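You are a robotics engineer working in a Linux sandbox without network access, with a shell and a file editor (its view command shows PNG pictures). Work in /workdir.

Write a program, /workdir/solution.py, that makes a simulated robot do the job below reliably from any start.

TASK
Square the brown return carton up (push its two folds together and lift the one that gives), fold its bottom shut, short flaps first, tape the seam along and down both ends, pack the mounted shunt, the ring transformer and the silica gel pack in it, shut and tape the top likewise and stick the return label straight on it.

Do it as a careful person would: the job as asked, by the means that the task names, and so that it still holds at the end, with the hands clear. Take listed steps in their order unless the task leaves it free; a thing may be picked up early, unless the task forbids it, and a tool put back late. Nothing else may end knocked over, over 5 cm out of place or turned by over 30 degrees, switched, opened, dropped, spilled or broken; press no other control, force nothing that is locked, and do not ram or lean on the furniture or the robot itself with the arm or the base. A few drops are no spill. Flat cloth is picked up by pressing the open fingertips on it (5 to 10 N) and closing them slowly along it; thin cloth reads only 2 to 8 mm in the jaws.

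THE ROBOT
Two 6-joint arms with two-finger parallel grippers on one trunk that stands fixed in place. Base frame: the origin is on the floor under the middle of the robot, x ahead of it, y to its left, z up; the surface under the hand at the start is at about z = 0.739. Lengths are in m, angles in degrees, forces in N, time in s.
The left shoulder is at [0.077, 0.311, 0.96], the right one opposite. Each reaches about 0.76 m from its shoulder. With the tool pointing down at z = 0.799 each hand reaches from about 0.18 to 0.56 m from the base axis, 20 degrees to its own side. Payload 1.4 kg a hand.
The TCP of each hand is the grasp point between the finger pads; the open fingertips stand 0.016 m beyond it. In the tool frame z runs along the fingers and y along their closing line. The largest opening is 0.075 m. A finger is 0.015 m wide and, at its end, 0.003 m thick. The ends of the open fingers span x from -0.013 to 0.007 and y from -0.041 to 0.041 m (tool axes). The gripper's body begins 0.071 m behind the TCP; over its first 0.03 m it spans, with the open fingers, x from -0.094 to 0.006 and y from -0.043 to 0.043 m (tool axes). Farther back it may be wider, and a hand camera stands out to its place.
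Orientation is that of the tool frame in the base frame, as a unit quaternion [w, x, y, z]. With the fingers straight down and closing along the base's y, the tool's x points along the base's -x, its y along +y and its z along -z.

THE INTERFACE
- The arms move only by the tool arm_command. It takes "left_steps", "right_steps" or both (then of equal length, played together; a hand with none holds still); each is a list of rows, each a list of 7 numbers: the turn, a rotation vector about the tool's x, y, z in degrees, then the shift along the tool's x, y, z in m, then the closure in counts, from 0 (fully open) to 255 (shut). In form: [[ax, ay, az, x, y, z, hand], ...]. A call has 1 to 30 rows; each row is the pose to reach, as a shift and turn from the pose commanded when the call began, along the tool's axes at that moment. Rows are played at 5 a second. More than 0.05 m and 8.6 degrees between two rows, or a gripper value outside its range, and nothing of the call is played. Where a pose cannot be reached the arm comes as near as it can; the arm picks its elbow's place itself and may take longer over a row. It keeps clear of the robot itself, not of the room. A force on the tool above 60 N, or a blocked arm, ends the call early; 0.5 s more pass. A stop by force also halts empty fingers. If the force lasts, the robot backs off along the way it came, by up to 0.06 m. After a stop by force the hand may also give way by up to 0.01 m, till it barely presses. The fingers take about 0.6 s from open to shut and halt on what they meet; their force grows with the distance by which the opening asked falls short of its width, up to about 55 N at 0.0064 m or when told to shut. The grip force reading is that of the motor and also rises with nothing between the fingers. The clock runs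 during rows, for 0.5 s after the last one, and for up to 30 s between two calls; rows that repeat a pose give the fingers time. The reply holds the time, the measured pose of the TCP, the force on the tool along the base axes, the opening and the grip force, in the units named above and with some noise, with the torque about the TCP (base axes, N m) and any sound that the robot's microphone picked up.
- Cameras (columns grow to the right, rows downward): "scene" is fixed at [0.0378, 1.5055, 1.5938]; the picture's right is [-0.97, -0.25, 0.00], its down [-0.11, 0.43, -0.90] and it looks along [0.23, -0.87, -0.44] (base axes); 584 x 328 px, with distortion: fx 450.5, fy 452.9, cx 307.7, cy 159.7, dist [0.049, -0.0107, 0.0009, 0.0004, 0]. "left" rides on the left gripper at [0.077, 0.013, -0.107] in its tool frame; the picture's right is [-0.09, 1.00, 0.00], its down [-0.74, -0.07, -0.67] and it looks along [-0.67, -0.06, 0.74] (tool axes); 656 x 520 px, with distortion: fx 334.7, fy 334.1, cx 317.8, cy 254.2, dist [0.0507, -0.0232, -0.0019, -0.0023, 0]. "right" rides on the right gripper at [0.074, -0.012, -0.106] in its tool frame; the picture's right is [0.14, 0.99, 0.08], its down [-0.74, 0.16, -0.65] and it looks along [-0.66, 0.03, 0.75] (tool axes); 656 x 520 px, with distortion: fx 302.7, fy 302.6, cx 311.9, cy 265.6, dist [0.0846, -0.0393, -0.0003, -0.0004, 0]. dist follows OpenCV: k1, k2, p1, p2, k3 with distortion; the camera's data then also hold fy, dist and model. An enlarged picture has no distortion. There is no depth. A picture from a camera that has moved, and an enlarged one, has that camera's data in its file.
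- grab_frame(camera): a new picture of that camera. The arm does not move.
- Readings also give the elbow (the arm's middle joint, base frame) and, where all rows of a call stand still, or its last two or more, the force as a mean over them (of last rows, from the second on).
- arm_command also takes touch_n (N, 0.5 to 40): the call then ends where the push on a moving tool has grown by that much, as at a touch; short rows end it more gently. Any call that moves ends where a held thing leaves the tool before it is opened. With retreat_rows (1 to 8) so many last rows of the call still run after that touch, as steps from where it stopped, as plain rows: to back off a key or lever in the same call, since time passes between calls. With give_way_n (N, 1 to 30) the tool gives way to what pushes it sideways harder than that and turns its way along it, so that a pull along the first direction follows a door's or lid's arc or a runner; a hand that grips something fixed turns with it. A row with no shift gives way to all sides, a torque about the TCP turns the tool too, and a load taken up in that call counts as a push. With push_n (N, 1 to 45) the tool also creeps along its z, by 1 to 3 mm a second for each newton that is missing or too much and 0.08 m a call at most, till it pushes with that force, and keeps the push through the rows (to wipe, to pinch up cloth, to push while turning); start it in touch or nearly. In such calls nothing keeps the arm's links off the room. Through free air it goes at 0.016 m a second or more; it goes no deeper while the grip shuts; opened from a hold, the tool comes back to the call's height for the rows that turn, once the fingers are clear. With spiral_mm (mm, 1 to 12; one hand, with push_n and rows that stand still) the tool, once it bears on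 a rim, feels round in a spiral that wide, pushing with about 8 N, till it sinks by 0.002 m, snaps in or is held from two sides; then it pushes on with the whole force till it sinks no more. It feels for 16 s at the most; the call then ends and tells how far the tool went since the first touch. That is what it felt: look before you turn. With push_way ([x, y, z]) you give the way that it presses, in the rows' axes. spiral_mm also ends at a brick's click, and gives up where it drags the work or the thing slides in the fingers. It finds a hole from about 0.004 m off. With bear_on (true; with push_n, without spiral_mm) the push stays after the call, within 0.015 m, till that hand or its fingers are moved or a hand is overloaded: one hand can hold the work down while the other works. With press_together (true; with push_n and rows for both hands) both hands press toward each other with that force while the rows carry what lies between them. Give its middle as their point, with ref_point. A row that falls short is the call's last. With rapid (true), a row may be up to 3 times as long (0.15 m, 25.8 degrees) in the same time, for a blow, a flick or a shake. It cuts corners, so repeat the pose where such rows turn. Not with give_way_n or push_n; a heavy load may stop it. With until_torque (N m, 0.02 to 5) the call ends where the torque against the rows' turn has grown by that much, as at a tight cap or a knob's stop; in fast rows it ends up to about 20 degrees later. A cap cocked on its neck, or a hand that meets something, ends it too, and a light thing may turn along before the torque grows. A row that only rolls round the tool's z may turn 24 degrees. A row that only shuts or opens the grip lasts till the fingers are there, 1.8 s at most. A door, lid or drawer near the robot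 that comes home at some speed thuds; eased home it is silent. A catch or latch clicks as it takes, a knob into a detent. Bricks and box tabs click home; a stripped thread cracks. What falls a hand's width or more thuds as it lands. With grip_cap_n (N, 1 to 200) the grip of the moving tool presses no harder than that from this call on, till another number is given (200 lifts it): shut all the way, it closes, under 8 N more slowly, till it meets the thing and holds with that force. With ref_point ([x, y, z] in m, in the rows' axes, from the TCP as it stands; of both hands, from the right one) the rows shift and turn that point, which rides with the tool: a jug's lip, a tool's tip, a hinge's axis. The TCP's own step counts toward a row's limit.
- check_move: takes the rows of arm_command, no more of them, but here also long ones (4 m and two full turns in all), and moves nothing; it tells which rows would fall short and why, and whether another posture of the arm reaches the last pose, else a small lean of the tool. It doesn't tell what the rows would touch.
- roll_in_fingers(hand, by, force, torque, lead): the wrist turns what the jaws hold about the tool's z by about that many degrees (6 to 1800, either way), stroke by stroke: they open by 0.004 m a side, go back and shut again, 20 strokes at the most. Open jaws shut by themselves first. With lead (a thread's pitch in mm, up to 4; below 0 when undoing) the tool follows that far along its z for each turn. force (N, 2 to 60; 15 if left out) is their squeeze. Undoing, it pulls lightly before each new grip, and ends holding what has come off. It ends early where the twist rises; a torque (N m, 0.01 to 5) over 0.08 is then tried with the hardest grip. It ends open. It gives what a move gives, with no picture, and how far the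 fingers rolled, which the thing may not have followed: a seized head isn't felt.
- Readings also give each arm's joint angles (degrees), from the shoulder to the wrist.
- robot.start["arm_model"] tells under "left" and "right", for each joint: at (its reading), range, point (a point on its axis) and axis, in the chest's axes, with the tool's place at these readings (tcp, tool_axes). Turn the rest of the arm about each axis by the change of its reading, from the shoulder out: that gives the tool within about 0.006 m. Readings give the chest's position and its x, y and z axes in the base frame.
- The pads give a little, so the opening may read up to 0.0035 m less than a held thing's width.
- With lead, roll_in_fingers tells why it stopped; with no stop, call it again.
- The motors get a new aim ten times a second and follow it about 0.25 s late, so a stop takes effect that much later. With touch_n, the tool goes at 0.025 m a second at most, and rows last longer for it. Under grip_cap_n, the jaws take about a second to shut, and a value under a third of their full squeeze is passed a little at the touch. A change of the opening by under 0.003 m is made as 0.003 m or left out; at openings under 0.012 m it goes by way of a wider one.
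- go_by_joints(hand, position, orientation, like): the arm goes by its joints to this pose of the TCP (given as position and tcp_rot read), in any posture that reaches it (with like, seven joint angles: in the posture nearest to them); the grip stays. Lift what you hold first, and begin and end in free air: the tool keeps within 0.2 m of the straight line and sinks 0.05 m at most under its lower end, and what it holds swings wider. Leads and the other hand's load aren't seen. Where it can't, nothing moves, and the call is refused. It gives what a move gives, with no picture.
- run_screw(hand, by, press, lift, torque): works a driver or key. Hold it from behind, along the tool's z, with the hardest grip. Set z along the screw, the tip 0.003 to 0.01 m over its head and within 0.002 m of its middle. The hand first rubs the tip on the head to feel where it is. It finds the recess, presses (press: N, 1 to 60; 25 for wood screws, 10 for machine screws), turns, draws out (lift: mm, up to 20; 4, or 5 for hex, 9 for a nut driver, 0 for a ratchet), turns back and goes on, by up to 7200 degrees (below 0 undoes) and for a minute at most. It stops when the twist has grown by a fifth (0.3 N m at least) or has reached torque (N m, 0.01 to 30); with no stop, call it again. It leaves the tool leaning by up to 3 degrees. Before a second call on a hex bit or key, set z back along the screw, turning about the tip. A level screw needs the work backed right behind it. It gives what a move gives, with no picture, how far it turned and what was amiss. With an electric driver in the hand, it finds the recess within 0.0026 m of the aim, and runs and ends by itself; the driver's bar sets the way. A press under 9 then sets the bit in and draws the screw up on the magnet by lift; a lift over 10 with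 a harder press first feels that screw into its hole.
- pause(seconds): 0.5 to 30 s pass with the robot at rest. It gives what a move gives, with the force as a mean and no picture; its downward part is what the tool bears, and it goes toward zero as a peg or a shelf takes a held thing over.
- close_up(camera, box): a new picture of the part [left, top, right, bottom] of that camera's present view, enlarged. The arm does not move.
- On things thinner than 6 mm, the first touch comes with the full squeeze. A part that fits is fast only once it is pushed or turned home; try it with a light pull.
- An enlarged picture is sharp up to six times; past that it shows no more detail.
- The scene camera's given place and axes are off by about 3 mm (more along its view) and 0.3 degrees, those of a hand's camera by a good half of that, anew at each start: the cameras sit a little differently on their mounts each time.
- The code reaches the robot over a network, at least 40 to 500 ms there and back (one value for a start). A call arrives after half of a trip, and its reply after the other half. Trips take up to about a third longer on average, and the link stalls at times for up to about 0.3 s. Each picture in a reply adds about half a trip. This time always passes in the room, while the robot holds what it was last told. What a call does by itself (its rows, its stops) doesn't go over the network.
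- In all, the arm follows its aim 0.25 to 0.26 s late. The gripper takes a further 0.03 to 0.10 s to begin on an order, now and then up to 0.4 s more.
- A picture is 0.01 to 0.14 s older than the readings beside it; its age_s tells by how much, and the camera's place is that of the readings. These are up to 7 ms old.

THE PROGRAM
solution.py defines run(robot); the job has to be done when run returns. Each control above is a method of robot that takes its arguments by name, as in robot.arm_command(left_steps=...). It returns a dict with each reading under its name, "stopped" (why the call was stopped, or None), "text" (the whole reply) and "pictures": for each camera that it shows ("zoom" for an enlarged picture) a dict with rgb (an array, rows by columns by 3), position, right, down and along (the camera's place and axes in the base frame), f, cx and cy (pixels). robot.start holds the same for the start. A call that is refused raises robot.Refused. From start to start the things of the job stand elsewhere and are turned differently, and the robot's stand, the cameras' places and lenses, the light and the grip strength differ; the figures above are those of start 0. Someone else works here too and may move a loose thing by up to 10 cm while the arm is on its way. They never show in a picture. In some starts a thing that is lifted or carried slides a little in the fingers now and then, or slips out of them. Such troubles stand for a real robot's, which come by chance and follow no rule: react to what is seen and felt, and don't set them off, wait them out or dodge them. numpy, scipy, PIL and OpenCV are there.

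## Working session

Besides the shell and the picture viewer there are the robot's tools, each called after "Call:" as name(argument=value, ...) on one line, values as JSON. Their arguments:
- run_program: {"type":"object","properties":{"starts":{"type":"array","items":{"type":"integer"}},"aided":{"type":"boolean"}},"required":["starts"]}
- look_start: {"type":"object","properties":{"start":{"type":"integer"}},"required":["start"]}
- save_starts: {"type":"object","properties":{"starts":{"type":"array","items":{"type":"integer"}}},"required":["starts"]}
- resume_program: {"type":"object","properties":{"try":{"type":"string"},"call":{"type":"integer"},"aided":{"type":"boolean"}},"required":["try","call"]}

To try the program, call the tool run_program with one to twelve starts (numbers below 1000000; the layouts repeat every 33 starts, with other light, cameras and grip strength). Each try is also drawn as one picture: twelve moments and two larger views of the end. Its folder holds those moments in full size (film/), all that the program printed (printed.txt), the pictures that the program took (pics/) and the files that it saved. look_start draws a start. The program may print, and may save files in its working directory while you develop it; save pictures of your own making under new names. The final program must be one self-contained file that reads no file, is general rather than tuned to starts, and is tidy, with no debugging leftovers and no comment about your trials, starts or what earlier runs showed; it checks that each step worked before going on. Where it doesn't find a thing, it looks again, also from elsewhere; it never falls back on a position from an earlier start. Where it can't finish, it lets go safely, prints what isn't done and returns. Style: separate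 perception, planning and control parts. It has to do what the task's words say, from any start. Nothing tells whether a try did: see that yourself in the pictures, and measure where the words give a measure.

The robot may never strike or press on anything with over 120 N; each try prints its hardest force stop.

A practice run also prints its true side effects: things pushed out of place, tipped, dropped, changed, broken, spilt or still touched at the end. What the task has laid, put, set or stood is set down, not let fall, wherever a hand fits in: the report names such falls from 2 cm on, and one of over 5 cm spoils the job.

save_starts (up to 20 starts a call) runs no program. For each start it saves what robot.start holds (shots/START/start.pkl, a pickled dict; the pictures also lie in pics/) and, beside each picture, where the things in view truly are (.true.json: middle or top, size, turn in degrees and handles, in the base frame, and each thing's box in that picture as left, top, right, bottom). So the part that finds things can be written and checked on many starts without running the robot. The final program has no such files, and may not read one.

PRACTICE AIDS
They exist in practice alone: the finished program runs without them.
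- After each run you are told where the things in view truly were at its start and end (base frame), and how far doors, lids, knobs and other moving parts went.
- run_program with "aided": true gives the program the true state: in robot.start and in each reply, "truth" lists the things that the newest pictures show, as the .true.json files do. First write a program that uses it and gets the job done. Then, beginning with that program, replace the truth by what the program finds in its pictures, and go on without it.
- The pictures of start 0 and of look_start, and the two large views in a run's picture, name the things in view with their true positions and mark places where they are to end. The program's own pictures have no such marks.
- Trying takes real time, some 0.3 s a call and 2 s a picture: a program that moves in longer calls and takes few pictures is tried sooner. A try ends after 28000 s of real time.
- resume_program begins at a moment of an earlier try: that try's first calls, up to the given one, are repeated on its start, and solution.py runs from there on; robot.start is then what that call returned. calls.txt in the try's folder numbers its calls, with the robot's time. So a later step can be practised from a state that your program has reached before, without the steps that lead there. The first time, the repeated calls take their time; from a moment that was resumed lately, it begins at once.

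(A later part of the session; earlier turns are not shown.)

```bash
cd /workdir && cat src/g_control.py old/src_061/g_job.py
```

```text
# ======================================================================== control: soft arms in true coordinates

JOINT_BIAS = np.array([0, .1, .14, 0, 0, 0])
OPEN, SHUT = 0, 255


def friction_band(q):
    """Degrees by which each joint trails its command; friction grows with the weight that a joint bears."""
    reach = 0.26 * (sind(q[1]) + cosd(q[1] + q[2] - 104)) + 0.1 * sind(q[1] + q[2] + q[3])
    return np.array([.34, .55 + 1.4 * abs(reach), .74, .5 + .7 * abs(sind(q[1] + q[2] + q[3])), .68, .6])


def closure(opening):
    return int(np.clip(round(255 * (1 - opening / FULL_OPENING)), 0, 255))


class Step:
    """A tool pose to reach, with the closure and the force that the tool is to exert there (None: as before)."""

    def __init__(self, pose, grip=None, force=None):
        self.pose, self.grip, self.force = pose, grip, force


class Arm:
    """One arm's state: its readings, the pose it was told, and the true pose and force that this aims at."""

    def __init__(self, hand, model, reply):
        self.hand, self.model, self.q, self.drag = hand, model, None, np.zeros(6)
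        self.read(reply)
        self.told, self.aim, self.grip = read_pose(reply, hand), self.q, closure(self.opening)
        self.force, self.spring = np.zeros(3), np.zeros(6)
        self.bearing, self.adrift = False, True
        self.carry()

    def carry(self, balls=np.zeros((0, 4)), weight=0.0, middle=np.zeros(3), point=np.zeros(3)):
        """Note what the hand holds: its shape, weight and middle, and the point that it works with (tool frame)."""
        self.load_balls, self.weight, self.middle, self.point = balls, weight, middle, point

    def read(self, reply):
        pose = read_pose(reply, self.hand)
        before, self.q = self.q, inverse(self.hand, pose.p, pose.R)
        if before is not None:
            self.drag = np.where(np.abs(self.q - before) > 0.3, np.sign(self.q - before), self.drag)
        self.opening, self.felt = reply[self.hand + '_grip_width'], np.array(reply[self.hand + '_force'])

    @property
    def pose(self):
        return self.model.tool(self.q)

    @property
    def goal(self):
        return self.model.tool(self.aim)

    def told_joints(self):
        return inverse(self.hand, self.told.p, self.told.R)

    def tool_balls(self):
        return np.vstack([gripper_balls(self.opening), self.load_balls])

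    def balls(self):
        centres, radii = arm_balls(self.model, self.q[None], self.tool_balls())
        return centres[0], radii

    def twist(self, q, force, point):
        """How far the joints' springs are wound up by a force at a point of the tool."""
        p, R, points, axes = self.model.chain(q)
        torque = (np.cross((p + R @ point)[..., None, :] - points, force[..., None, :]) * axes).sum(-1)
        return np.degrees(torque / JOINT_STIFFNESS)

    def exerted(self):
        """The force that the joints' springs put on the working point."""
        per_newton = self.twist(np.tile(self.q, (3, 1)), np.eye(3), self.point).T
        wound = self.told_joints() - self.q + JOINT_BIAS - self.twist(self.q, self.weight * Z, self.middle)
        band = friction_band(self.q)
        return np.linalg.lstsq(per_newton / band[:, None], wound / band - self.drag, rcond=None)[0]

    def sample(self, steps, counts):
        """Joint angles, closures and forces of the rows that lead through these steps."""
        poses, grips, forces, pose, grip, force = [], [], [], self.goal, self.grip, self.force
        for step, count in zip(steps, counts):
            grip = grip if step.grip is None else step.grip
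            new_force = force if step.force is None else np.asarray(step.force, float)
            for share in np.arange(1, count + 1) / count:
                poses.append(pose.towards(step.pose, share))
                grips.append(grip)
                forces.append(force + share * (new_force - force))
            pose, force = step.pose, new_force
        q = self.model.joints(poses)
        if np.any((q < JOINT_LOW) | (q > JOINT_HIGH)):
            raise Failure('a pose is out of the %s arm\'s reach' % self.hand)
        return q, grips, np.array(forces)

    def lead(self, q, forces):
        """Joint angles to ask for, so that the arm gets to q against its friction and exerts these forces."""
        springs = self.twist(q, forces, self.point) + self.twist(q, self.weight * Z, self.middle)
        at = self.aim if self.bearing else self.q
        slack = np.clip(self.told_joints() - self.spring - at + JOINT_BIAS, -friction_band(at), friction_band(at))
        asked = []
        for target in q:
            moves = np.abs(target - at) > 0.12
            slack = np.where(moves, friction_band(target) * np.sign(target - at), 0.75 * slack)
            at = np.where(moves, target, at)
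            asked.append(at + slack - JOINT_BIAS)
        return np.clip(asked + springs, JOINT_LOW + 0.3, JOINT_HIGH - 0.3), springs


class Control:
    """Moves the arms and takes pictures."""

    def __init__(self, robot):
        self.robot, self.calibration = robot, Calibration(robot.start)
        self.arms = {h: Arm(h, self.calibration.arms[h], robot.start) for h in HANDS}
        self.hues, self.sounds = {}, ''

    def __getitem__(self, hand):
        return self.arms[hand]

    def _take(self, reply):
        for arm in self.arms.values():
            arm.read(reply)
        self.sounds += str(reply.get('heard', ''))
        return reply

    def _rows(self, asked, grips):
        """Tool poses for these joint angles, with more rows put in where a step would be too long."""
        rows, last = {h: [] for h in asked}, {h: self[h].told for h in asked}
        poses = {h: [Pose(p, R) for p, R in zip(*forward(h, q)[:2])] for h, q in asked.items()}
        for k in range(len(next(iter(asked.values())))):
            parts = 1 + int(max(max(norm(poses[h][k].p - last[h].p) / 0.048, last[h].angle_to(poses[h][k]) / 8.3)
                                for h in asked))
            for h in asked:
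                rows[h] += [(last[h].towards(poses[h][k], (j + 1) / parts), grips[h][k], k) for j in range(parts)]
                last[h] = poses[h][k]
        return rows

    def _play(self, plans, hold=1, **options):
        """Play rows of (joint angles, closures, forces) for one or both hands. Tells whether they ran to the end."""
        asked, springs, grips = {}, {}, {}
        for h, (q, grip, force) in plans.items():
            asked[h], springs[h] = self[h].lead(q, force)
            grips[h] = grip
        rows = {h: r + r[-1:] * hold for h, r in self._rows(asked, grips).items()}
        for first in range(0, len(next(iter(rows.values()))), 30):
            part = {h: r[first:first + 30] for h, r in rows.items()}
            steps = {h + '_steps': [[*map(float, turn_vector(self[h].told.R.T @ pose.R)),
                                     *map(float, self[h].told.local(pose.p)), int(grip)] for pose, grip, _ in r]
                     for h, r in part.items()}
            reply = self._take(self.robot.arm_command(**steps, **options))
            for h, r in part.items():
                arm = self[h]
                pose, arm.grip, k = self._stop_place(arm, r, reply) if reply['stopped'] else r[-1]
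                arm.told, arm.aim, arm.force, arm.spring = pose, plans[h][0][k], plans[h][2][k], springs[h][k]
                if reply['stopped']:
                    arm.aim, arm.force, arm.spring, arm.adrift = arm.q, np.zeros(3), np.zeros(6), True
            if reply['stopped'] and 'touch_n' in options:
                return False
            if reply['stopped']:
                raise Failure('a move was stopped: ' + reply['stopped'])
        return True

    @staticmethod
    def _stop_place(arm, rows, reply):
        """After a stop the robot keeps the point of the rows' line that is nearest to where the tool is."""
        found = re.search(r'row (\d+)', reply['stopped'])
        played = rows[:int(found.group(1))] if found else rows
        at, options = read_pose(reply, arm.hand).p, []
        for before, (pose, grip, k) in zip([arm.told] + [row[0] for row in played], played):
            line = pose.p - before.p
            share = np.clip((at - before.p) @ line / (line @ line + 1e-12), 0, 1)
            options.append((before.towards(pose, share), grip, k))
        return min(options[::-1], key=lambda option: norm(option[0].p - at))

    def move(self, ways, pace=0.015, hold=1, **options):
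        """Move in straight lines, `pace` metres a row. `ways` gives each hand equally many poses or steps."""
        ways = {h: [s if isinstance(s, Step) else Step(s) for s in way] for h, way in ways.items()}
        counts = []
        for h, way in ways.items():
            poses = [self[h].goal] + [s.pose for s in way]
            forces = list(itertools.accumulate([s.force for s in way], lambda a, b: a if b is None else b,
                                               initial=self[h].force))
            counts.append([max(norm(b.p - a.p) / pace, a.angle_to(b) / min(6, 300 * pace), norm(np.subtract(g, f)) / 2, 1)
                           for a, b, f, g in zip(poses, poses[1:], forces, forces[1:])])
        counts = np.ceil(np.max(counts, 0) - 1e-6).astype(int)
        return self._play({h: self[h].sample(way, counts) for h, way in ways.items()}, hold, **options)

    def go(self, hand, *way, **options):
        return self.move({hand: way}, **options)

    def settle(self, hand, pose=None, within=0.0015, tries=3):
        """Go to a pose in free air and correct what is left."""
        pose = pose or self[hand].goal
        for _ in range(tries):
            if norm(self[hand].pose.p - pose.p) < within and norm(self[hand].goal.p - pose.p) < within:
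                break
            self.go(hand, pose, pace=0.006)

    def touch(self, hand, way, distance, force=3.0):
        """Move along a direction until the tool meets something. Tells whether it did."""
        start = self[hand].goal
        self.go(hand, start + 0.005 * way, pace=0.003, hold=0)
        return not self.go(hand, start + distance * way, pace=0.004, hold=0, touch_n=force)

    def follow(self, hand, way):
        """Go along a way given by joint angles."""
        rows = []
        for a, b in zip(way, way[1:]):
            line = forward(hand, np.linspace(a, b, 9))
            length = norm(np.diff(line[0], axis=0)).sum()
            count = int(max(length / 0.036, norm(b - a) / 7.5)) + 1
            rows += list(np.linspace(a, b, count + 1)[1:])
        before = rows[-2] if len(rows) > 1 else way[0]
        rows[-1:] = [before + share * (rows[-1] - before) for share in (0.55, 0.87, 1)]
        arm = self[hand]
        arm.bearing = False
        self._play({hand: (np.array(rows), [arm.grip] * len(rows), np.tile(arm.force, (len(rows), 1)))})
        if arm.adrift:
            self.anchor(hand)

    def anchor(self, hand):
        """Make the commanded pose exactly known again, in free air."""
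        arm = self[hand]
        x, y, z, w = (float(c) for c in Rotation.from_matrix(arm.told.R).as_quat())
        self._take(self.robot.go_by_joints(hand=hand, position=[float(c) for c in arm.told.p], orientation=[w, x, y, z]))
        arm.adrift = False

    def grip(self, hand, value, **options):
        arm = self[hand]
        arm.grip = value
        self._take(self.robot.arm_command(**{hand + '_steps': [[0.0] * 6 + [int(value)]] * 3}, **options))
        return arm.opening

    def pause(self, seconds=0.5):
        self._take(self.robot.pause(seconds=seconds))

    def look(self, camera, box=None):
        """A new picture, or an enlarged part of one, with the robot's own parts marked as hidden."""
        if box is None:
            picture = self.robot.grab_frame(camera=camera)['pictures'][camera]
        else:
            picture = self.robot.close_up(camera=camera, box=[int(c) for c in box])['pictures']['zoom']
        return self.view(camera, picture, box is not None)

    def view(self, camera, picture, enlarged=False):
        joints, given = None, camera_pose(picture)
        if camera == 'scene':
            pose = self.calibration.camera(camera) * self.calibration.scene_given.inverse() * given
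        else:
            arm = self[camera]
            tool = read_pose_of(arm) if enlarged else given * arm.model.mount.inverse()
            joints = inverse(camera, tool.p, tool.R)
            pose = self.calibration.camera(camera, joints) * (tool * arm.model.mount).inverse() * given
        view = View(camera, picture, pose, joints)
        for hand, arm in self.arms.items():
            if hand == camera:
                for hull in gripper_hulls(arm.opening):
                    view.hide(arm.model.tool(joints)(hull))
            else:
                view.hide_balls(*arm.balls())
        view.balance(*self.hues.get(camera, ()))
        return view


def read_pose_of(arm):
    return Pose(*forward(arm.hand, arm.q)[:2])


# ======================================================================== the job

DOWN = frame(-Z, x=-X)


class Workcell:
    """The robot, with what it knows of the things around it."""

    def __init__(self, robot):
        self.bot = Control(robot)
        self.table = 0.74
        self.things = {'beyond reach': Boxes.between([.68, -1, .7], [1.2, 1, 1.03])}
        self.carton = None

    def space(self, hand, ignore=(), opening=None, alone=False):
        arm = self.bot[hand]
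        obstacles = sum((b for name, b in self.things.items() if name not in ignore), Boxes())
        if 'table' not in ignore:
            obstacles += Boxes.between([-1, -2, 0], [2, 2, self.table])
        balls = arm.tool_balls() if opening is None else np.vstack([gripper_balls(opening), arm.load_balls])
        return Space(arm.model, balls, obstacles, None if alone else self.bot[OTHER[hand]].balls())

    def travel(self, hand, pose, ignore=()):
        """Take the tool to a pose by a free way."""
        arm = self.bot[hand]
        goal = arm.model.joints([pose])[0]
        if joint_margin(goal) < -6:
            raise Failure('a pose is out of the %s arm\'s reach' % hand)
        self.bot.follow(hand, self.space(hand, ignore).find_way(arm.q, goal))

    def rest(self, hand):
        self.travel(hand, Pose([0.26, 0.42 * SIDE[hand], 1.0], rot(Z, 20 * SIDE[hand]) @ DOWN))

    def outlooks(self, hand, target, distances, lowest=35, count=2500, margin=0.04):
        """Joint angles at which this hand's camera looks at a point, and the lines from there to the camera."""
        model = self.bot[hand].model
        around, up, far, spin = np.random.default_rng(1).uniform([0, lowest, distances[0], 0], [360, 90, distances[1], 360],
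                                                                 (count, 4)).T
        toward = rot(Z, around) @ rot(Y, -up)
        lines = far[:, None] * toward[..., 0]
        cameras = Pose(target + lines, toward @ frame(-X, x=Y) @ rot(Z, spin) @ rot(X, -14.0))
        q = model.joints(cameras * model.mount.inverse())
        good = np.flatnonzero(joint_margin(q) > 6)
        good = good[self.space(hand).clearance(q[good]) > margin]
        return q[good], lines[good]

    def calibrate(self, views=7):
        """Find the arms' and cameras' errors from pictures of the flat carton in many postures."""
        calibration = self.bot.calibration
        for hand in HANDS:
            self.rest(OTHER[hand])
            self.bot.grip(hand, SHUT)
            q, _ = self.outlooks(hand, self.carton([0.075, 0, 0.01]), (0.3, 0.4))
            chosen = [int(np.argmin(norm(q - self.bot[hand].q)))]
            while len(chosen) < views:
                chosen.append(int(np.argmax(norm((q[:, None] - q[chosen]) * [2, 1.5, 1.5, 1, 1, .6]).min(1))))
            for n in range(views):
                k = min(chosen, key=lambda k: norm(q[k] - self.bot[hand].q))
                chosen.remove(k)
                self.travel(hand, self.bot[hand].model.tool(q[k]))
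                view = self.bot.look(hand)
                wide = not any(s[0] == hand for s in calibration.sightings)
                spread, reaches = ([.01] * 3 + [3.5] * 3, (60, 15, 4)) if wide else ([.008] * 3 + [2] * 3, (35, 10, 4))
                if calibration.sight(view, self.carton, spread, reaches):
                    self.carton, misfit = calibration.solve(self.carton)
                    self.bot.hues.setdefault(hand, (view.grey, view.tint))
                    print('CAL', hand, np.round(misfit, 1), self.carton.p)
        self.table = self.carton.p[2] - CARD / 2
```

```bash
cd /workdir && cat old/hooks.py
```

```text
# ---- dev hooks
import pickle, io, os, time
np.set_printoptions(precision=4,suppress=True,linewidth=170)
trace=print; DRY=__name__=='sol'
class Spy:
    def __init__(s,robot):
        s.r=robot; s.start=robot.start; s.Refused=robot.Refused; s.truth={}; s.fresh={}; s.n=0; s.log=[]; s.time=0; s.note(robot.start)
    def note(s,o):
        if o.get('truth') is not None and o.get('pictures'):
            s.fresh={t['name'].replace('brown return carton ',''):t for t in o['truth']}; s.truth.update(s.fresh)
        s.time=o.get('time',s.time); s.heard=s.__dict__.get('heard',[])+([o['heard']] if 'heard' in o else [])
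        for k in o:
            if k not in('text','pictures','truth','stopped') and not k.startswith(('left_','right_','chest','time','arm_model','taken')) and 'allow a turn' not in k and 'of its own' not in k and 'stopped in row' not in k and 'stops so far' not in k and k not in s.__dict__.setdefault('said',{}) and not s.said.update({k:1}): print('NOTE',s.n,k,str(o[k])[:150])
        if o.get('stopped') and 'as was asked' not in o['stopped'] and 'changed by as much' not in o['stopped']: print('STOP',s.n,o['stopped'][:150])
        return o
    def __getattr__(s,k):
        f=getattr(s.r,k)
        def g(**kw):
            s.n+=1; o=s.note(f(**kw)); s.log.append((s.n,k,kw,{a:b for a,b in o.items() if a not in('pictures','truth')})); return o
        return g
class _P(pickle.Pickler):
    def persistent_id(s,o):
        if isinstance(o,Spy): return '@robot'
        if isinstance(o,type) and globals().get(o.__name__) is o and o.__module__==Spy.__module__: return o.__name__
def checkpoint(job,name):
    spy=job.bot.robot; job.bot.pause(0.5)
    with open(name+'.ckpt','wb') as f: _P(f).dump((job,spy.truth,spy.n,spy.scene))
    print('CHECKPOINT',name,'call',spy.n,'t',spy.time)
def restore(spy,path):
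    class U(pickle.Unpickler):
        def persistent_load(s,k): return spy if k=='@robot' else globals()[k]
    job,truth,spy.n,spy.scene=U(io.BytesIO(path) if isinstance(path,bytes) else open(path,'rb')).load(); spy.truth={**truth,**spy.truth}; return job
def true_boxes(job):
    for k,t in job.bot.robot.truth.items():
        if k in('mounted shunt','ring transformer','silica gel pack','red tape gun','label feeder'):
            job.things[k]=Boxes(t['centre'],rot(Z,t['yaw']),np.array(t['size'])/2)
def true_carton(spy):
    T=spy.truth['brown return carton']; return Pose(T['centre'],rot(Z,T['yaw']))
def state(job,tag='',at=None,r=0.3,cam='scene',brief=0):
    spy=job.bot.robot
    if cam=='scene':
        c=spy.scene; v=View('scene',c,camera_pose(c)); p=np.array(spy.truth['brown return carton']['centre'])+[0,-0.03,0.07] if at is None else np.array(at)
        u,w=v.project(p); k=min(291,c['f']/v.depth(p)*r); u=np.clip(u,k,583-k); w=np.clip(w,k*.56,327-k*.56)
        spy.close_up(camera='scene',box=[int(a) for a in(max(0,u-k),max(0,w-k*.56),min(583,u+k),min(327,w+k*.56))])
    elif at is None: spy.grab_frame(camera=cam)
    else:
        d=job.bot.calibration.camera(cam,job.bot[cam].q).local(at); u,w=d[:2]/d[2]*320+[328,260]; k=320*r/d[2]; u,w=np.clip(u,k,655-k),np.clip(w,k*.8,519-k*.8)
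        spy.close_up(camera=cam,box=[int(a) for a in(max(0,u-k),max(0,w-k*.8),min(655,u+k),min(519,w+k*.8))])
    T=spy.fresh.get('brown return carton',{})
    print('STATE',tag,T.get('centre'),T.get('yaw'),T.get('tilt'),' '.join(k.split()[0][0].upper()+k.split()[1][0]+'=%.1f'%v['now'] for k,v in sorted(spy.fresh.items(),key=lambda kv:kv[0].split()[::-1][-2:]) if 'now' in v and not(brief and (k[0] in 'lr' or 'wall' in k))),end='' if brief else '\n')
def rep(job,h,tag=''):
    a=job.bot[h]; print(tag,h[0],'p',np.round(a.pose.p,3),'e',np.round((a.pose.p-a.goal.p)*1e3,1),'r',np.round(turn_vector(a.pose.R@a.goal.R.T),1),'F',a.felt,'X',np.round(a.exerted(),1),'w',a.opening)
def begin(robot):
    spy=Spy(robot); spy.scene=robot.start['pictures']['scene']; job=Workcell(spy); true_boxes(job)
    job.carton=true_carton(spy); job.table=job.carton.p[2]-.002; job.things['carton']=carton_panels(2).at(job.carton); return job
def finish(job): checkpoint(job,'end'); pickle.dump(job.bot.robot.log,open('log.pkl','wb'))
def resume(robot,path):
    job=restore(Spy(robot),'/workdir/runs/'+path+'.ckpt')
    for a in job.bot.arms.values():
        if not hasattr(a,'weight'): a.carry(); a.adrift=True
        if not hasattr(a,'drag'): a.drag=np.zeros(6)
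    job.bot._take(robot.start); return job
def finger(tip,R,w=0.):
    "tool pose whose lower finger's inner tip edge is at tip"
    return Pose(tip-R@(TIP-Y*np.sign(R[2,1])*w/2),R)
PANEL_NAMES=['brown return carton','right wall','back wall','left wall']+[w+' '+e+' flap' for e in('bottom','top') for w in('front','right','back','left')]
def true_state(job,start=9):
    "pose, opening, flaps from the newest truth, in the job's gauge"
    spy=job.bot.robot
    if not hasattr(job,'gauge'):
        import json
        T=[t for t in json.load(open('/workdir/shots/%d/pics/000_scene.true.json'%start))['things'] if t['name']==PANEL_NAMES[0]][0]
        job.gauge=job.carton*Pose(T['centre'],rot(Z,T['yaw'])).inverse()
    F=spy.fresh; op=[F[k]['now'] if k!='back wall' else 180-F[k]['now'] for k in PANEL_NAMES[1:4] if k in F]; op=op[0] if op else spy.truth['left wall']['now']
    fl=np.array([spy.truth.get(k,{}).get('now',0.) for k in PANEL_NAMES[4:]]); P=carton_panels(op,fl)
    ks=[i for i,k in enumerate(PANEL_NAMES) if k in F]; A=P.C[ks]; B=np.array([F[PANEL_NAMES[i]]['centre'] for i in ks])
    R=Rotation.align_vectors(B-B.mean(0),A-A.mean(0))[0].as_matrix()
    return job.gauge*Pose(B.mean(0)-R@A.mean(0),R),op,fl
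def tip_pose(point,R,way,w=0.):
    d=R.T@way; return Pose(point-R@TIP-way*(abs(d[0])*.0065+abs(d[1])*(w/2+.003)),R)
def choose(job,hand,ways,ignore=(),opening=None,cost=0.,alone=True):
    q=job.bot[hand].model.joints(ways if isinstance(ways,Pose) else [p for w in ways for p in w]).reshape(len(ways),-1,6)
    m=joint_margin(q).min(1)
    if q.shape[1]>1: m=np.minimum(m,60-np.abs(np.diff(q,axis=1)).max((1,2)))
    good=np.flatnonzero(m>-3); good=good[np.argsort((cost-np.minimum(m/15,1))[good])[:400]]
    if not len(good): raise Failure('nothing reachable for %s: %.1f'%(hand,m.max()))
    gap=job.space(hand,ignore,opening,alone).clearance(q[good].reshape(-1,6)).reshape(len(good),-1).min(1)
    sc=np.minimum(m[good]/15,1)+2*np.minimum(gap/.03,1)-(cost+0*m)[good]; k=sc.argmax()
    if os.getcwd()=='/tmp/dry': print('CHOOSE',hand,len(good),'of',len(ways),'margin %.1f gap %.3f'%(m[good[k]],gap[k]),np.round(q[good[k]][[0,-1]]).tolist())
    return good[k]
def box_frame(C,op): return Pose(C([WIDTH/2*cosd(op),0,.002+WIDTH/2*sind(op)]),C.R)
def quarter(job,B0,B1,force=8.,w=.06,lift=.05):
    b=job.bot; top=job.table+.175
    up0=Pose([*B0.p[:2],max(B0.p[2]+.02,top-.03)],B0.R); up1=Pose([*B1.p[:2],max(B1.p[2]+.02,top-.03)],B1.R)
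    shares=[0,0,.2,.4,.6,.8,1,1]; way=[B0]+[up0.towards(up1,s)+Z*.03*np.sin(np.pi*s) for s in shares[1:-1]]+[B1]
    plans={}
    for h in HANDS:
        s=-np.sign(B0.R[1,0])*SIDE[h]   # inward = s*x
        opts=list(itertools.product(range(0,360,15),(-40,-25,-10,10,25,40),(-40,-25,-10,10,25,40)))
        def mk(phi,l0,l1): return [B*tip_pose(-s*X*(LENGTH/2+CARD),rot(X,float(phi))@frame(s*X,x=Y)@rot(Y,l0+(l1-l0)*t*1.),s*X,w) for B,t in zip(way,shares)]
        ways=[mk(*o) for o in opts]; k=choose(job,h,ways,('carton',),w,np.array([abs(o[1]-o[2])/100 for o in opts])); print(opts[k]); plans[h]=ways[k],s
    for h,(p,s) in plans.items():
        b.grip(h,closure(w)); job.travel(h,p[0]-s*B0.R[:,0]*.025)
    b.move({h:[p[0]-s*B0.R[:,0]*.002] for h,(p,s) in plans.items()},pace=.005)
    b.move({h:[Step(p[0],force=s*B0.R[:,0]*force)] for h,(p,s) in plans.items()},pace=.005); state(job,'squeezed'); rep(job,'left'); rep(job,'right')
    for dz in (.015,.035):
        b.move({h:[p[0]+Z*dz] for h,(p,s) in plans.items()},pace=.005); state(job,'lift'); rep(job,'left'); rep(job,'right')
    for a,e in((1,2),(2,3),(3,4),(4,7),(7,8)):
        b.move({h:[Step(p[k],force=s*way[k].R[:,0]*force) for k in range(a,e)] for h,(p,s) in plans.items()},pace=.012); state(job,'turn'); rep(job,'left'); rep(job,'right')
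    b.move({h:[Step(p[-1],force=0*X),p[-1]-s*B1.R[:,0]*.02] for h,(p,s) in plans.items()},pace=.005); state(job,'released')
def sync(job):
    C,op,fl=true_state(job); job.things['carton']=carton_panels(op,fl).at(C); return box_frame(C,op)
BOX=Pose([0,0,-.077])
def lying(job,xy,yaw,roll,panels):
    B=Pose([*xy,0],rot(Z,float(yaw))@rot(X,-float(roll))); return B+Z*(job.table-panels.at(B).corners()[...,2].min())
def weigh(job,h,P,tag):
    b=job.bot; a=b[h]; out=[]
    for s in (1,-1,1,-1):
        b.go(h,P+Z*.02*s,pace=.008); b.go(h,P,pace=.005,hold=5); out.append([a.felt[2],a.exerted()[2],*(a.told_joints()-a.q)[1:4]])
    print('WEIGH',tag,np.mean(out,0),np.array(out)[:,0])
def roll_up(job,h,B0,xy,yaw,roll0,roll1,fl,end=0):
    b=job.bot; panels=carton_panels(90,fl).at(BOX); y0=heading(B0.R[:,0]); ss=np.linspace(0,1,10)
    way=[lying(job,B0.p[:2]+s*(xy-B0.p[:2]),y0+s*wrap(yaw-y0),roll0+s*(roll1-roll0),panels)+Z*.02*(0<s<1) for s in ss]
    e=1-2*end; up=np.sign(B0.R[2,2]); sg,el,az,x=grid((0,180),(0,10,20),range(-60,61,15),(-.03,0,.03))
    G=lambda t: Pose(vectors(x,-e*.113,up*.077),rot(Z,az)@rot(X,-e*up*el*max(0,1-3*t))@frame(e*Y,y=Z)@rot(Z,sg))
    ways=Pose.row([way[0]*G(0)-e*.05*B0.R[:,1]]+[B*G(t) for B,t in zip(way,ss)]+[way[-1]*G(1)+Z*.05])
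    k=choose(job,h,ways,('carton',),.03,(el+abs(az)/4)/60+abs(x)*8); print('DBG',sg[k],el[k],az[k],x[k]); w=ways[k]
    b.grip(h,closure(.045)); job.travel(h,w[0]); b.go(h,w[1],pace=.008); print(b.grip(h,SHUT)); state(job,'pinched')
    b[h].carry(weight=1.3,middle=G(1)[k].inverse().p)
    b.go(h,w[1]+Z*.02,*w[2:10],pace=.012); state(job,'roll'); b.go(h,w[10],pace=.006); b[h].carry(); b.go(h,w[10]); state(job,'down'); rep(job,h)
    b.grip(h,closure(.03)); b.go(h,w[-1]); state(job,'released')
def gun_truth(job):
    T=job.bot.robot.truth['red tape gun']; return (Pose() if DRY else job.gauge)*Pose(T['centre'],rot(Z,T['yaw']))
def cam_at(job,h,target,way,dist):
    arm=job.bot[h]; way=unit(way)
    ws=[[Pose(target+dist*way,frame(-way,x=np.array([1,.3,.2]))@rot(Z,float(a))@rot(X,-14.))*arm.model.mount.inverse()] for a in range(0,360,15)]
    job.travel(h,ws[choose(job,h,ws)][0])
def zoom(job,h,target,r):
    v=job.bot.view(h,job.bot.robot.grab_frame(camera=h)['pictures'][h]); u,w=v.project(target); k=v.f[0]*r/v.depth(target)
    job.bot.robot.close_up(camera=h,box=[int(a) for a in(max(0,u-k),max(0,w-k*.8),min(655,u+k),min(519,w+k*.8))])
def gs(job,tag,at=None,r=.25):
    state(job,tag,at=job.bot['right'].pose.p if at is None else at,r=r); T=job.bot.robot.fresh.get('red tape gun',{}); print('GUN',{k:v for k,v in T.items() if k in('centre','yaw','tilt','handles')}); rep(job,'right')
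def work_frame(job):
    B=sync(job); x=B.R[:,0]*-np.sign(B.R[1,0]); return Pose(B.p+Z*.0556,frame(Z,x=x))
def tips(points,R): return Pose(points,R)*Pose(-TIP+Z*.003)
def room(job,ignore=('carton',)): return job.space('left',ignore).obstacles
def pinch_up(job,h,panel,toward,move=None):
    "pinch a standing flap from above near its end, and move the carton"
    b=job.bot; P=job.things['carton']; c=P.C[panel]; x=P.R[panel][:,0]; x=x*np.sign(x@toward); up=P.R[panel][:,1]; up=up*np.sign(up[2]); n=np.cross(up,x); move=Pose() if move is None else move
    sg,ln,d=grid((0,180),range(-20,61,10),(.05,.07,.085)); G=Pose(c+up*.018+d[:,None]*x,rot(n,ln)@frame(-up,y=n)@rot(Z,sg)); ways=Pose.row([G+Z*.05,G,move*G,move*G+Z*.05]); b[h].carry()
    o=Options(b[h],ways,room(job),P[[k for k in range(12) if k!=panel]],abs(ln-45)/60+abs(d-.085)*10,.04,bare=0); k=o.index[0]; print('DBG hold',sg[k],ln[k],d[k],o.margins[0].round())
    b.grip(h,closure(.04)); job.travel(h,ways[k][0]); b.go(h,G[k],pace=.01); print(b.grip(h,SHUT))
    if norm(ways[k][2].p-G[k].p)>.01:
        b[h].carry(weight=1.3,middle=G[k].local(P.C.mean(0))); b.go(h,G[k]+Z*.02,ways[k][2]+Z*.02,ways[k][2]); b[h].carry(); b.go(h,ways[k][2])
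def unpinch(job,h):
    b=job.bot; b.grip(h,closure(.035)); b[h].carry(); b.go(h,Step(b[h].goal+Z*.05,force=0*X))
class Pair:
  def __init__(s,job,W,short,top,rho=.06,hands=HANDS,F=5.,w=.075,shift=0*X):
    s.job,s.rho,s.top,s.hands=job,rho,top,hands; b=job.bot; s.plan={}; A=np.r_[0,np.linspace(0,top,6)]; rk=[]
    s.holder=OTHER[hands[0]] if len(hands)==1 else None; ws={h:w if short or h=='right' else 0 for h in hands}
    for h in hands:
        w=ws[h]; sp,lo,l1,sd=grid((0,180),range(-10,61,5),range(-25,50,5),[0]) if w else grid(range(0,360,30),range(0,51,10),range(0,41,10),range(-45,46,15))
        out=W.R@(-X*SIDE[h] if short else Y*SIDE[h]); hinge=W.p+out*(.112 if short else .077)-Z*.004*short; s.shift=shift
        s.plan[h]=hinge,out,rot(out,sd)@frame(-Z,x=out)@rot(Z,sp),lo,l1; b[h].carry(point=TIP)
        obst=[carton_panels(90,[0]*4+([0,a,0,a] if short else [a,90,a,90])).at(W*Pose(-Z*.0556,rot(X,90.))*BOX) for a in A]
        st=[s.step(h,a,F*(i>0),a,.03 if i==0 else .006) for i,a in enumerate(A)]; Fs=np.array([t.force for t in st])
        rk.append(Options(b[h],Pose.row([t.pose for t in st]),room(job),obst,abs(lo-l1)/200,w,Fs))
    if s.holder:
        s.H0=b[s.holder].pose; s.Hg=b[s.holder].goal; b[s.holder].carry(point=s.H0.local(hinge+.04*Z)); rk.append(Options.staying(b[s.holder],-Fs*[1,1,0]))
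    for h,o,i in zip(hands,rk,rk[0].beside(rk[1])[1:]):
        k=o.index[i]; hinge,out,R,lo,l1=s.plan[h]; s.plan[h]=hinge,out,R[k],lo[k],l1[k]; print('DBG',R[k][:,2],lo[k],l1[k])
    for h in hands: b.grip(h,closure(ws[h])); job.travel(h,s.step(h,0,0,0,.03).pose)
  def step(s,h,a,F,af,off=.006):
    hinge,out,R,lo,l1=s.plan[h]; u,n=Z*cosd(a)-out*sind(a),Z*sind(a)+out*cosd(a)
    return Step(tips(hinge+(s.rho-(.012*a/90 if s.top<100 else 0))*u+off*n+s.shift*(.2+.8*ramp(a,110,50)),rot(np.cross(Z,out),lo+(l1-lo)*(a/s.top))@R),force=-F*(Z*sind(af)+out*cosd(af)))
  def read(s,h):
    hinge,out=s.plan[h][:2]; arm=s.job.bot[h]
    if s.holder: hinge=hinge+(s.job.bot[s.holder].pose.p-s.H0.p)*[1,1,0]
    d=arm.pose(TIP-Z*.003)-hinge; x,z=-d@out,d[2]; r=max(np.hypot(x,z),.01); a=np.degrees(np.arctan2(x,z)+np.arcsin(.006/r))
    return a,r,-arm.exerted()@(Z*sind(a)+out*cosd(a))
  def go(s,rows,**kw):
    ways={h:[s.step(h,*r) for r in rows[h]] for h in s.hands}
    if s.holder: ways[s.holder]=[Step(s.Hg,force=-t.force*[1,1,0]) for t in ways[s.hands[0]]]
    s.job.bot.move(ways,pace=.008,**kw)
  def bend(s,F0,fmax=16):
    F={h:F0 for h in s.hands}; s.go({h:[(0,0,0),(15,F0*.8,5)] for h in s.hands}); want={h:15 for h in s.hands}
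    for i in range(20):
        R={h:s.read(h) for h in s.hands}; tag=str([(round(want[h]),round(F[h],1),*np.round(np.multiply(R[h],[1,1e3,1])).astype(int).tolist()) for h in s.hands])
        state(s.job,tag) if i%3==2 else print(tag)
        if min(R[h][0] for h in s.hands)>s.top-7 or min(R[h][1] for h in s.hands)<.025 or min(F.values())>=fmax: break
        for h in s.hands: F[h]=float(np.clip(F[h]+.13*(want[h]-R[h][0]),2,fmax)); want[h]=min(R[h][0]+17,s.top)
< truncated lines 192-251 >
...),S([x,0,0]),.13)
    roll(-.133,-.052,0,0,0,show=0); roll(-.125,-.052,0,F,0)
    roll(-.125,-.014,0,F,0); roll(-.126,-.014,0,0,0,1,0); off[:]=0; roll(-.132,.018,0,0,0,1,0); roll(-.1,.016,0,0,0,show=0)
    roll(-.1,.011,0,0,-F,1); roll(-.04,.011,0,0,-F,1); checkpoint(job,'third')
    T=steady_pose(job,S,t1); b.go('left',Step(b['left'].goal,force=0*Z),b['left'].goal+S.R@[.04,0,.04]); b.grip('left',SHUT); job.travel('left',T+Z*.04)
    b.go('left',T+Z*.005); b.settle('left'); b.go('left',Step(T,force=-3*Z),Step(T,force=-13*Z)); rep(job,'left')
    roll(.06,.011,20,0,-F); roll(.098,.011,20,0,-F); roll(.098,.012,20,0,0,1,0); off[:]=0
    roll(.11,.022,t1,0,0,1,0); roll(.136,.018,t1,0,0,1,0); roll(.132,-.016,t1,0,0)
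    roll(.125,-.016,t1,-F,0,1); roll(.125,-.052,t1,-F,0); checkpoint(job,'down')
    for t in(45,39,33): roll(.125,-.052,t,-F,0,1)
    roll(.125,-.052,36,0,0,1,0); roll(.15,-.05,40,0,0,1)
def flip(job,xy,yaw,F=5.):
    b=job.bot; B=sync(job); n=B.R[:,2]*np.sign(B.R[1,2]); A=Pose(B.p,frame(Z,y=n)); P=job.things['carton'].at(A.inverse())
    ss=np.array([0,0,.17,.33,.5,.67,.83,1,1]); back=np.r_[.025,np.zeros(7),.025]; da=wrap(yaw-heading(A.R[:,0]))
    way=[Pose(A.p+s*np.r_[xy-A.p[:2],0],rot(Z,da*s)@A.R@rot(Y,90*s)) for s in ss]; way=[T+Z*(job.table-P.at(T).corners()[...,2].min()) for T in way]
    work=[P.at(B) for B in way]; O={}; ns=np.array([T.R[:,1] for T in way])
    tilt,r0,lag,sp=grid((40,50,60,70),range(-100,21,10),(0,15,30,45),(1,-1))
    for h in HANDS:
        s_=SIDE[h]; b[h].carry(point=TIP)
        G=lambda s: Pose([-.09,.079*s_,.034],rot(Y,r0+lag*ramp(s,.17,.67)-90*s)@rot(X,-s_*tilt)@frame(-Z,y=s_*Y)@rot(Z,90-90*sp))*Pose(-TIP-np.outer(sp,Y)*.0375)
        O[h]=Options(b[h],Pose.row([B*G(s)+s_*B.R[:,1]*(d+.012) for B,d,s in zip(way,back,ss)]),room(job),work,-lag/150,.075,-s_*F*ns*(back==0)[:,None],bare=0)
    s,i,j=O['right'].beside(O['left']); ks={'right':i,'left':j}; ways={h:O[h].ways[ks[h]]-SIDE[h]*.012*ns for h in HANDS}
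    for h in HANDS:
        k=O[h].index[ks[h]]; print('DBG',h,tilt[k],r0[k],lag[k],sp[k]); b[h].carry(point=TIP+sp[k]*.0375*Y)
        b.grip(h,OPEN); job.travel(h,ways[h][0]); b.settle(h,ways[h][1]+SIDE[h]*n*.005)
    def to(ks,f=1,**kw): b.move({h:[Step(ways[h][k],force=-SIDE[h]*f*F*ns[k]+.5*Z*(1<k<5)) for k in ks] for h in HANDS},**kw)
    def show(t): state(job,t,at=A.p,r=.25,brief=1); print(*[((b[h].pose.p-b[h].goal.p)@A.R*1e3).round() for h in HANDS],*[(b[h].exerted()@A.R).round(1) for h in HANDS])
    to([1],0); to([1]); show('squeezed')
    to([2],pace=.008); show('15'); to([3,4],pace=.012); show('45'); to([5,6],pace=.012); show('75'); to([7],pace=.006); to([7],0); to([8],0); show('free'); fake(job,way[-1]*A.inverse())
def slide(job,xy,yaw,F=6.):
    b=job.bot; W=work_frame(job); best=[]; da=wrap(yaw-heading(W.R[:,0]),180)
    M=[Pose().turned(rot(Z,da*s),W.p)+s*np.r_[xy-W.p[:2],0] for s in np.linspace(0,1,5)]
    sp,ln,x=grid(range(0,360,30),range(-30,31,10),(-.05,0,.05)); G=W*tips(vectors(x,0,.003),rot(Z,sp)@DOWN@rot(Y,ln))
    for h in HANDS:
        b[h].carry(point=TIP); o=Options(b[h],Pose.row([G+Z*.025]+[m*G for m in M]+[M[-1]*G+Z*.025]),room(job),cost=abs(ln)/100+abs(x)*5,opening=.075,forces=np.outer([0,1,1,1,1,1,0],-F*Z)); best.append((o.score[0],h,o))
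    _,h,o=max(best); w=o.ways[0]; k=o.index[0]; print('DBG slide',h,o.margins[0].round(),sp[k],ln[k],x[k]); b.grip(h,OPEN); job.travel(h,w[0])
    b.go(h,w[1],Step(w[1],force=-F*Z),*w[2:6],pace=.01); b.go(h,Step(w[5],force=0*Z),w[6]); fake(job,M[-1]); job.rest(h); state(job,'slid')
def stand_up(job,xy,yaws,end,hands=HANDS):
    "pinch the upper flap of the lying carton and stand it up"
    b=job.bot; B=sync(job); P=job.things['carton']; k=4+4*end+P.C[4+4*end:8+4*end,2].argmax(); inw=B.R[:,1]*(1-2*end); A=Pose(B.p,frame(Z,x=inw)); L=P.at(A.inverse()); ss=np.linspace(0,1,8)
    sg,el,az,x,le=grid((0,180),(0,10,20),range(-60,61,15),(-.03,0,.03),[0]); best=[]
    G=lambda t: Pose(L.C[k]+vectors(-.018,x,0),rot(Z,az)@rot(Y,el*max(0,1-3*t))@frame(X,y=Z)@rot(Z,sg))
    for h,yaw in itertools.product(hands,yaws):
        da=wrap(yaw-heading(inw)-90*(k%2==0),180); way=[Pose(A.p+s*np.r_[xy-A.p[:2],0],rot(Z,da*s*s)@A.R@rot(Y,90*s)) for s in ss]; way=[T+Z*(job.table+.012*(0<s<1)-L.at(T).corners()[...,2].min()) for T,s in zip(way,ss)]
        ways=Pose.row([way[0]*G(0)-.045*A.R[:,0]]+[T*G(t) for T,t in zip(way,ss)]+[way[-1]*G(1)+Z*.045]); b[h].carry()
        o=Options(b[h],ways,room(job),cost=(el+abs(az)/4)/60+abs(x)*8+abs(yaw-yaws[0])/100,opening=.04); best.append((o.score[0],h,yaw,o,way[-1]))
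    _,h,yaw,o,T=max(best,key=lambda t:t[0]); w=o.ways[0]; i=o.index[0]; print('DBG stand',h,yaw,o.margins[0].round(),sg[i],el[i],az[i],x[i])
    b.grip(h,closure(.045)); job.travel(h,w[0]); b.go(h,w[1],pace=.008); print(b.grip(h,SHUT)); state(job,'pinched')
    b[h].carry(weight=1.3,middle=w[1].local(B.p)); b.go(h,*w[2:5],pace=.012); state(job,'half'); b.go(h,*w[5:8],pace=.012); b.go(h,w[8],pace=.006); b[h].carry(); b.go(h,w[8]); state(job,'down'); rep(job,h)
    b.grip(h,closure(.03)); b.go(h,w[-1]); fake(job,T*A.inverse()); state(job,'released')
```

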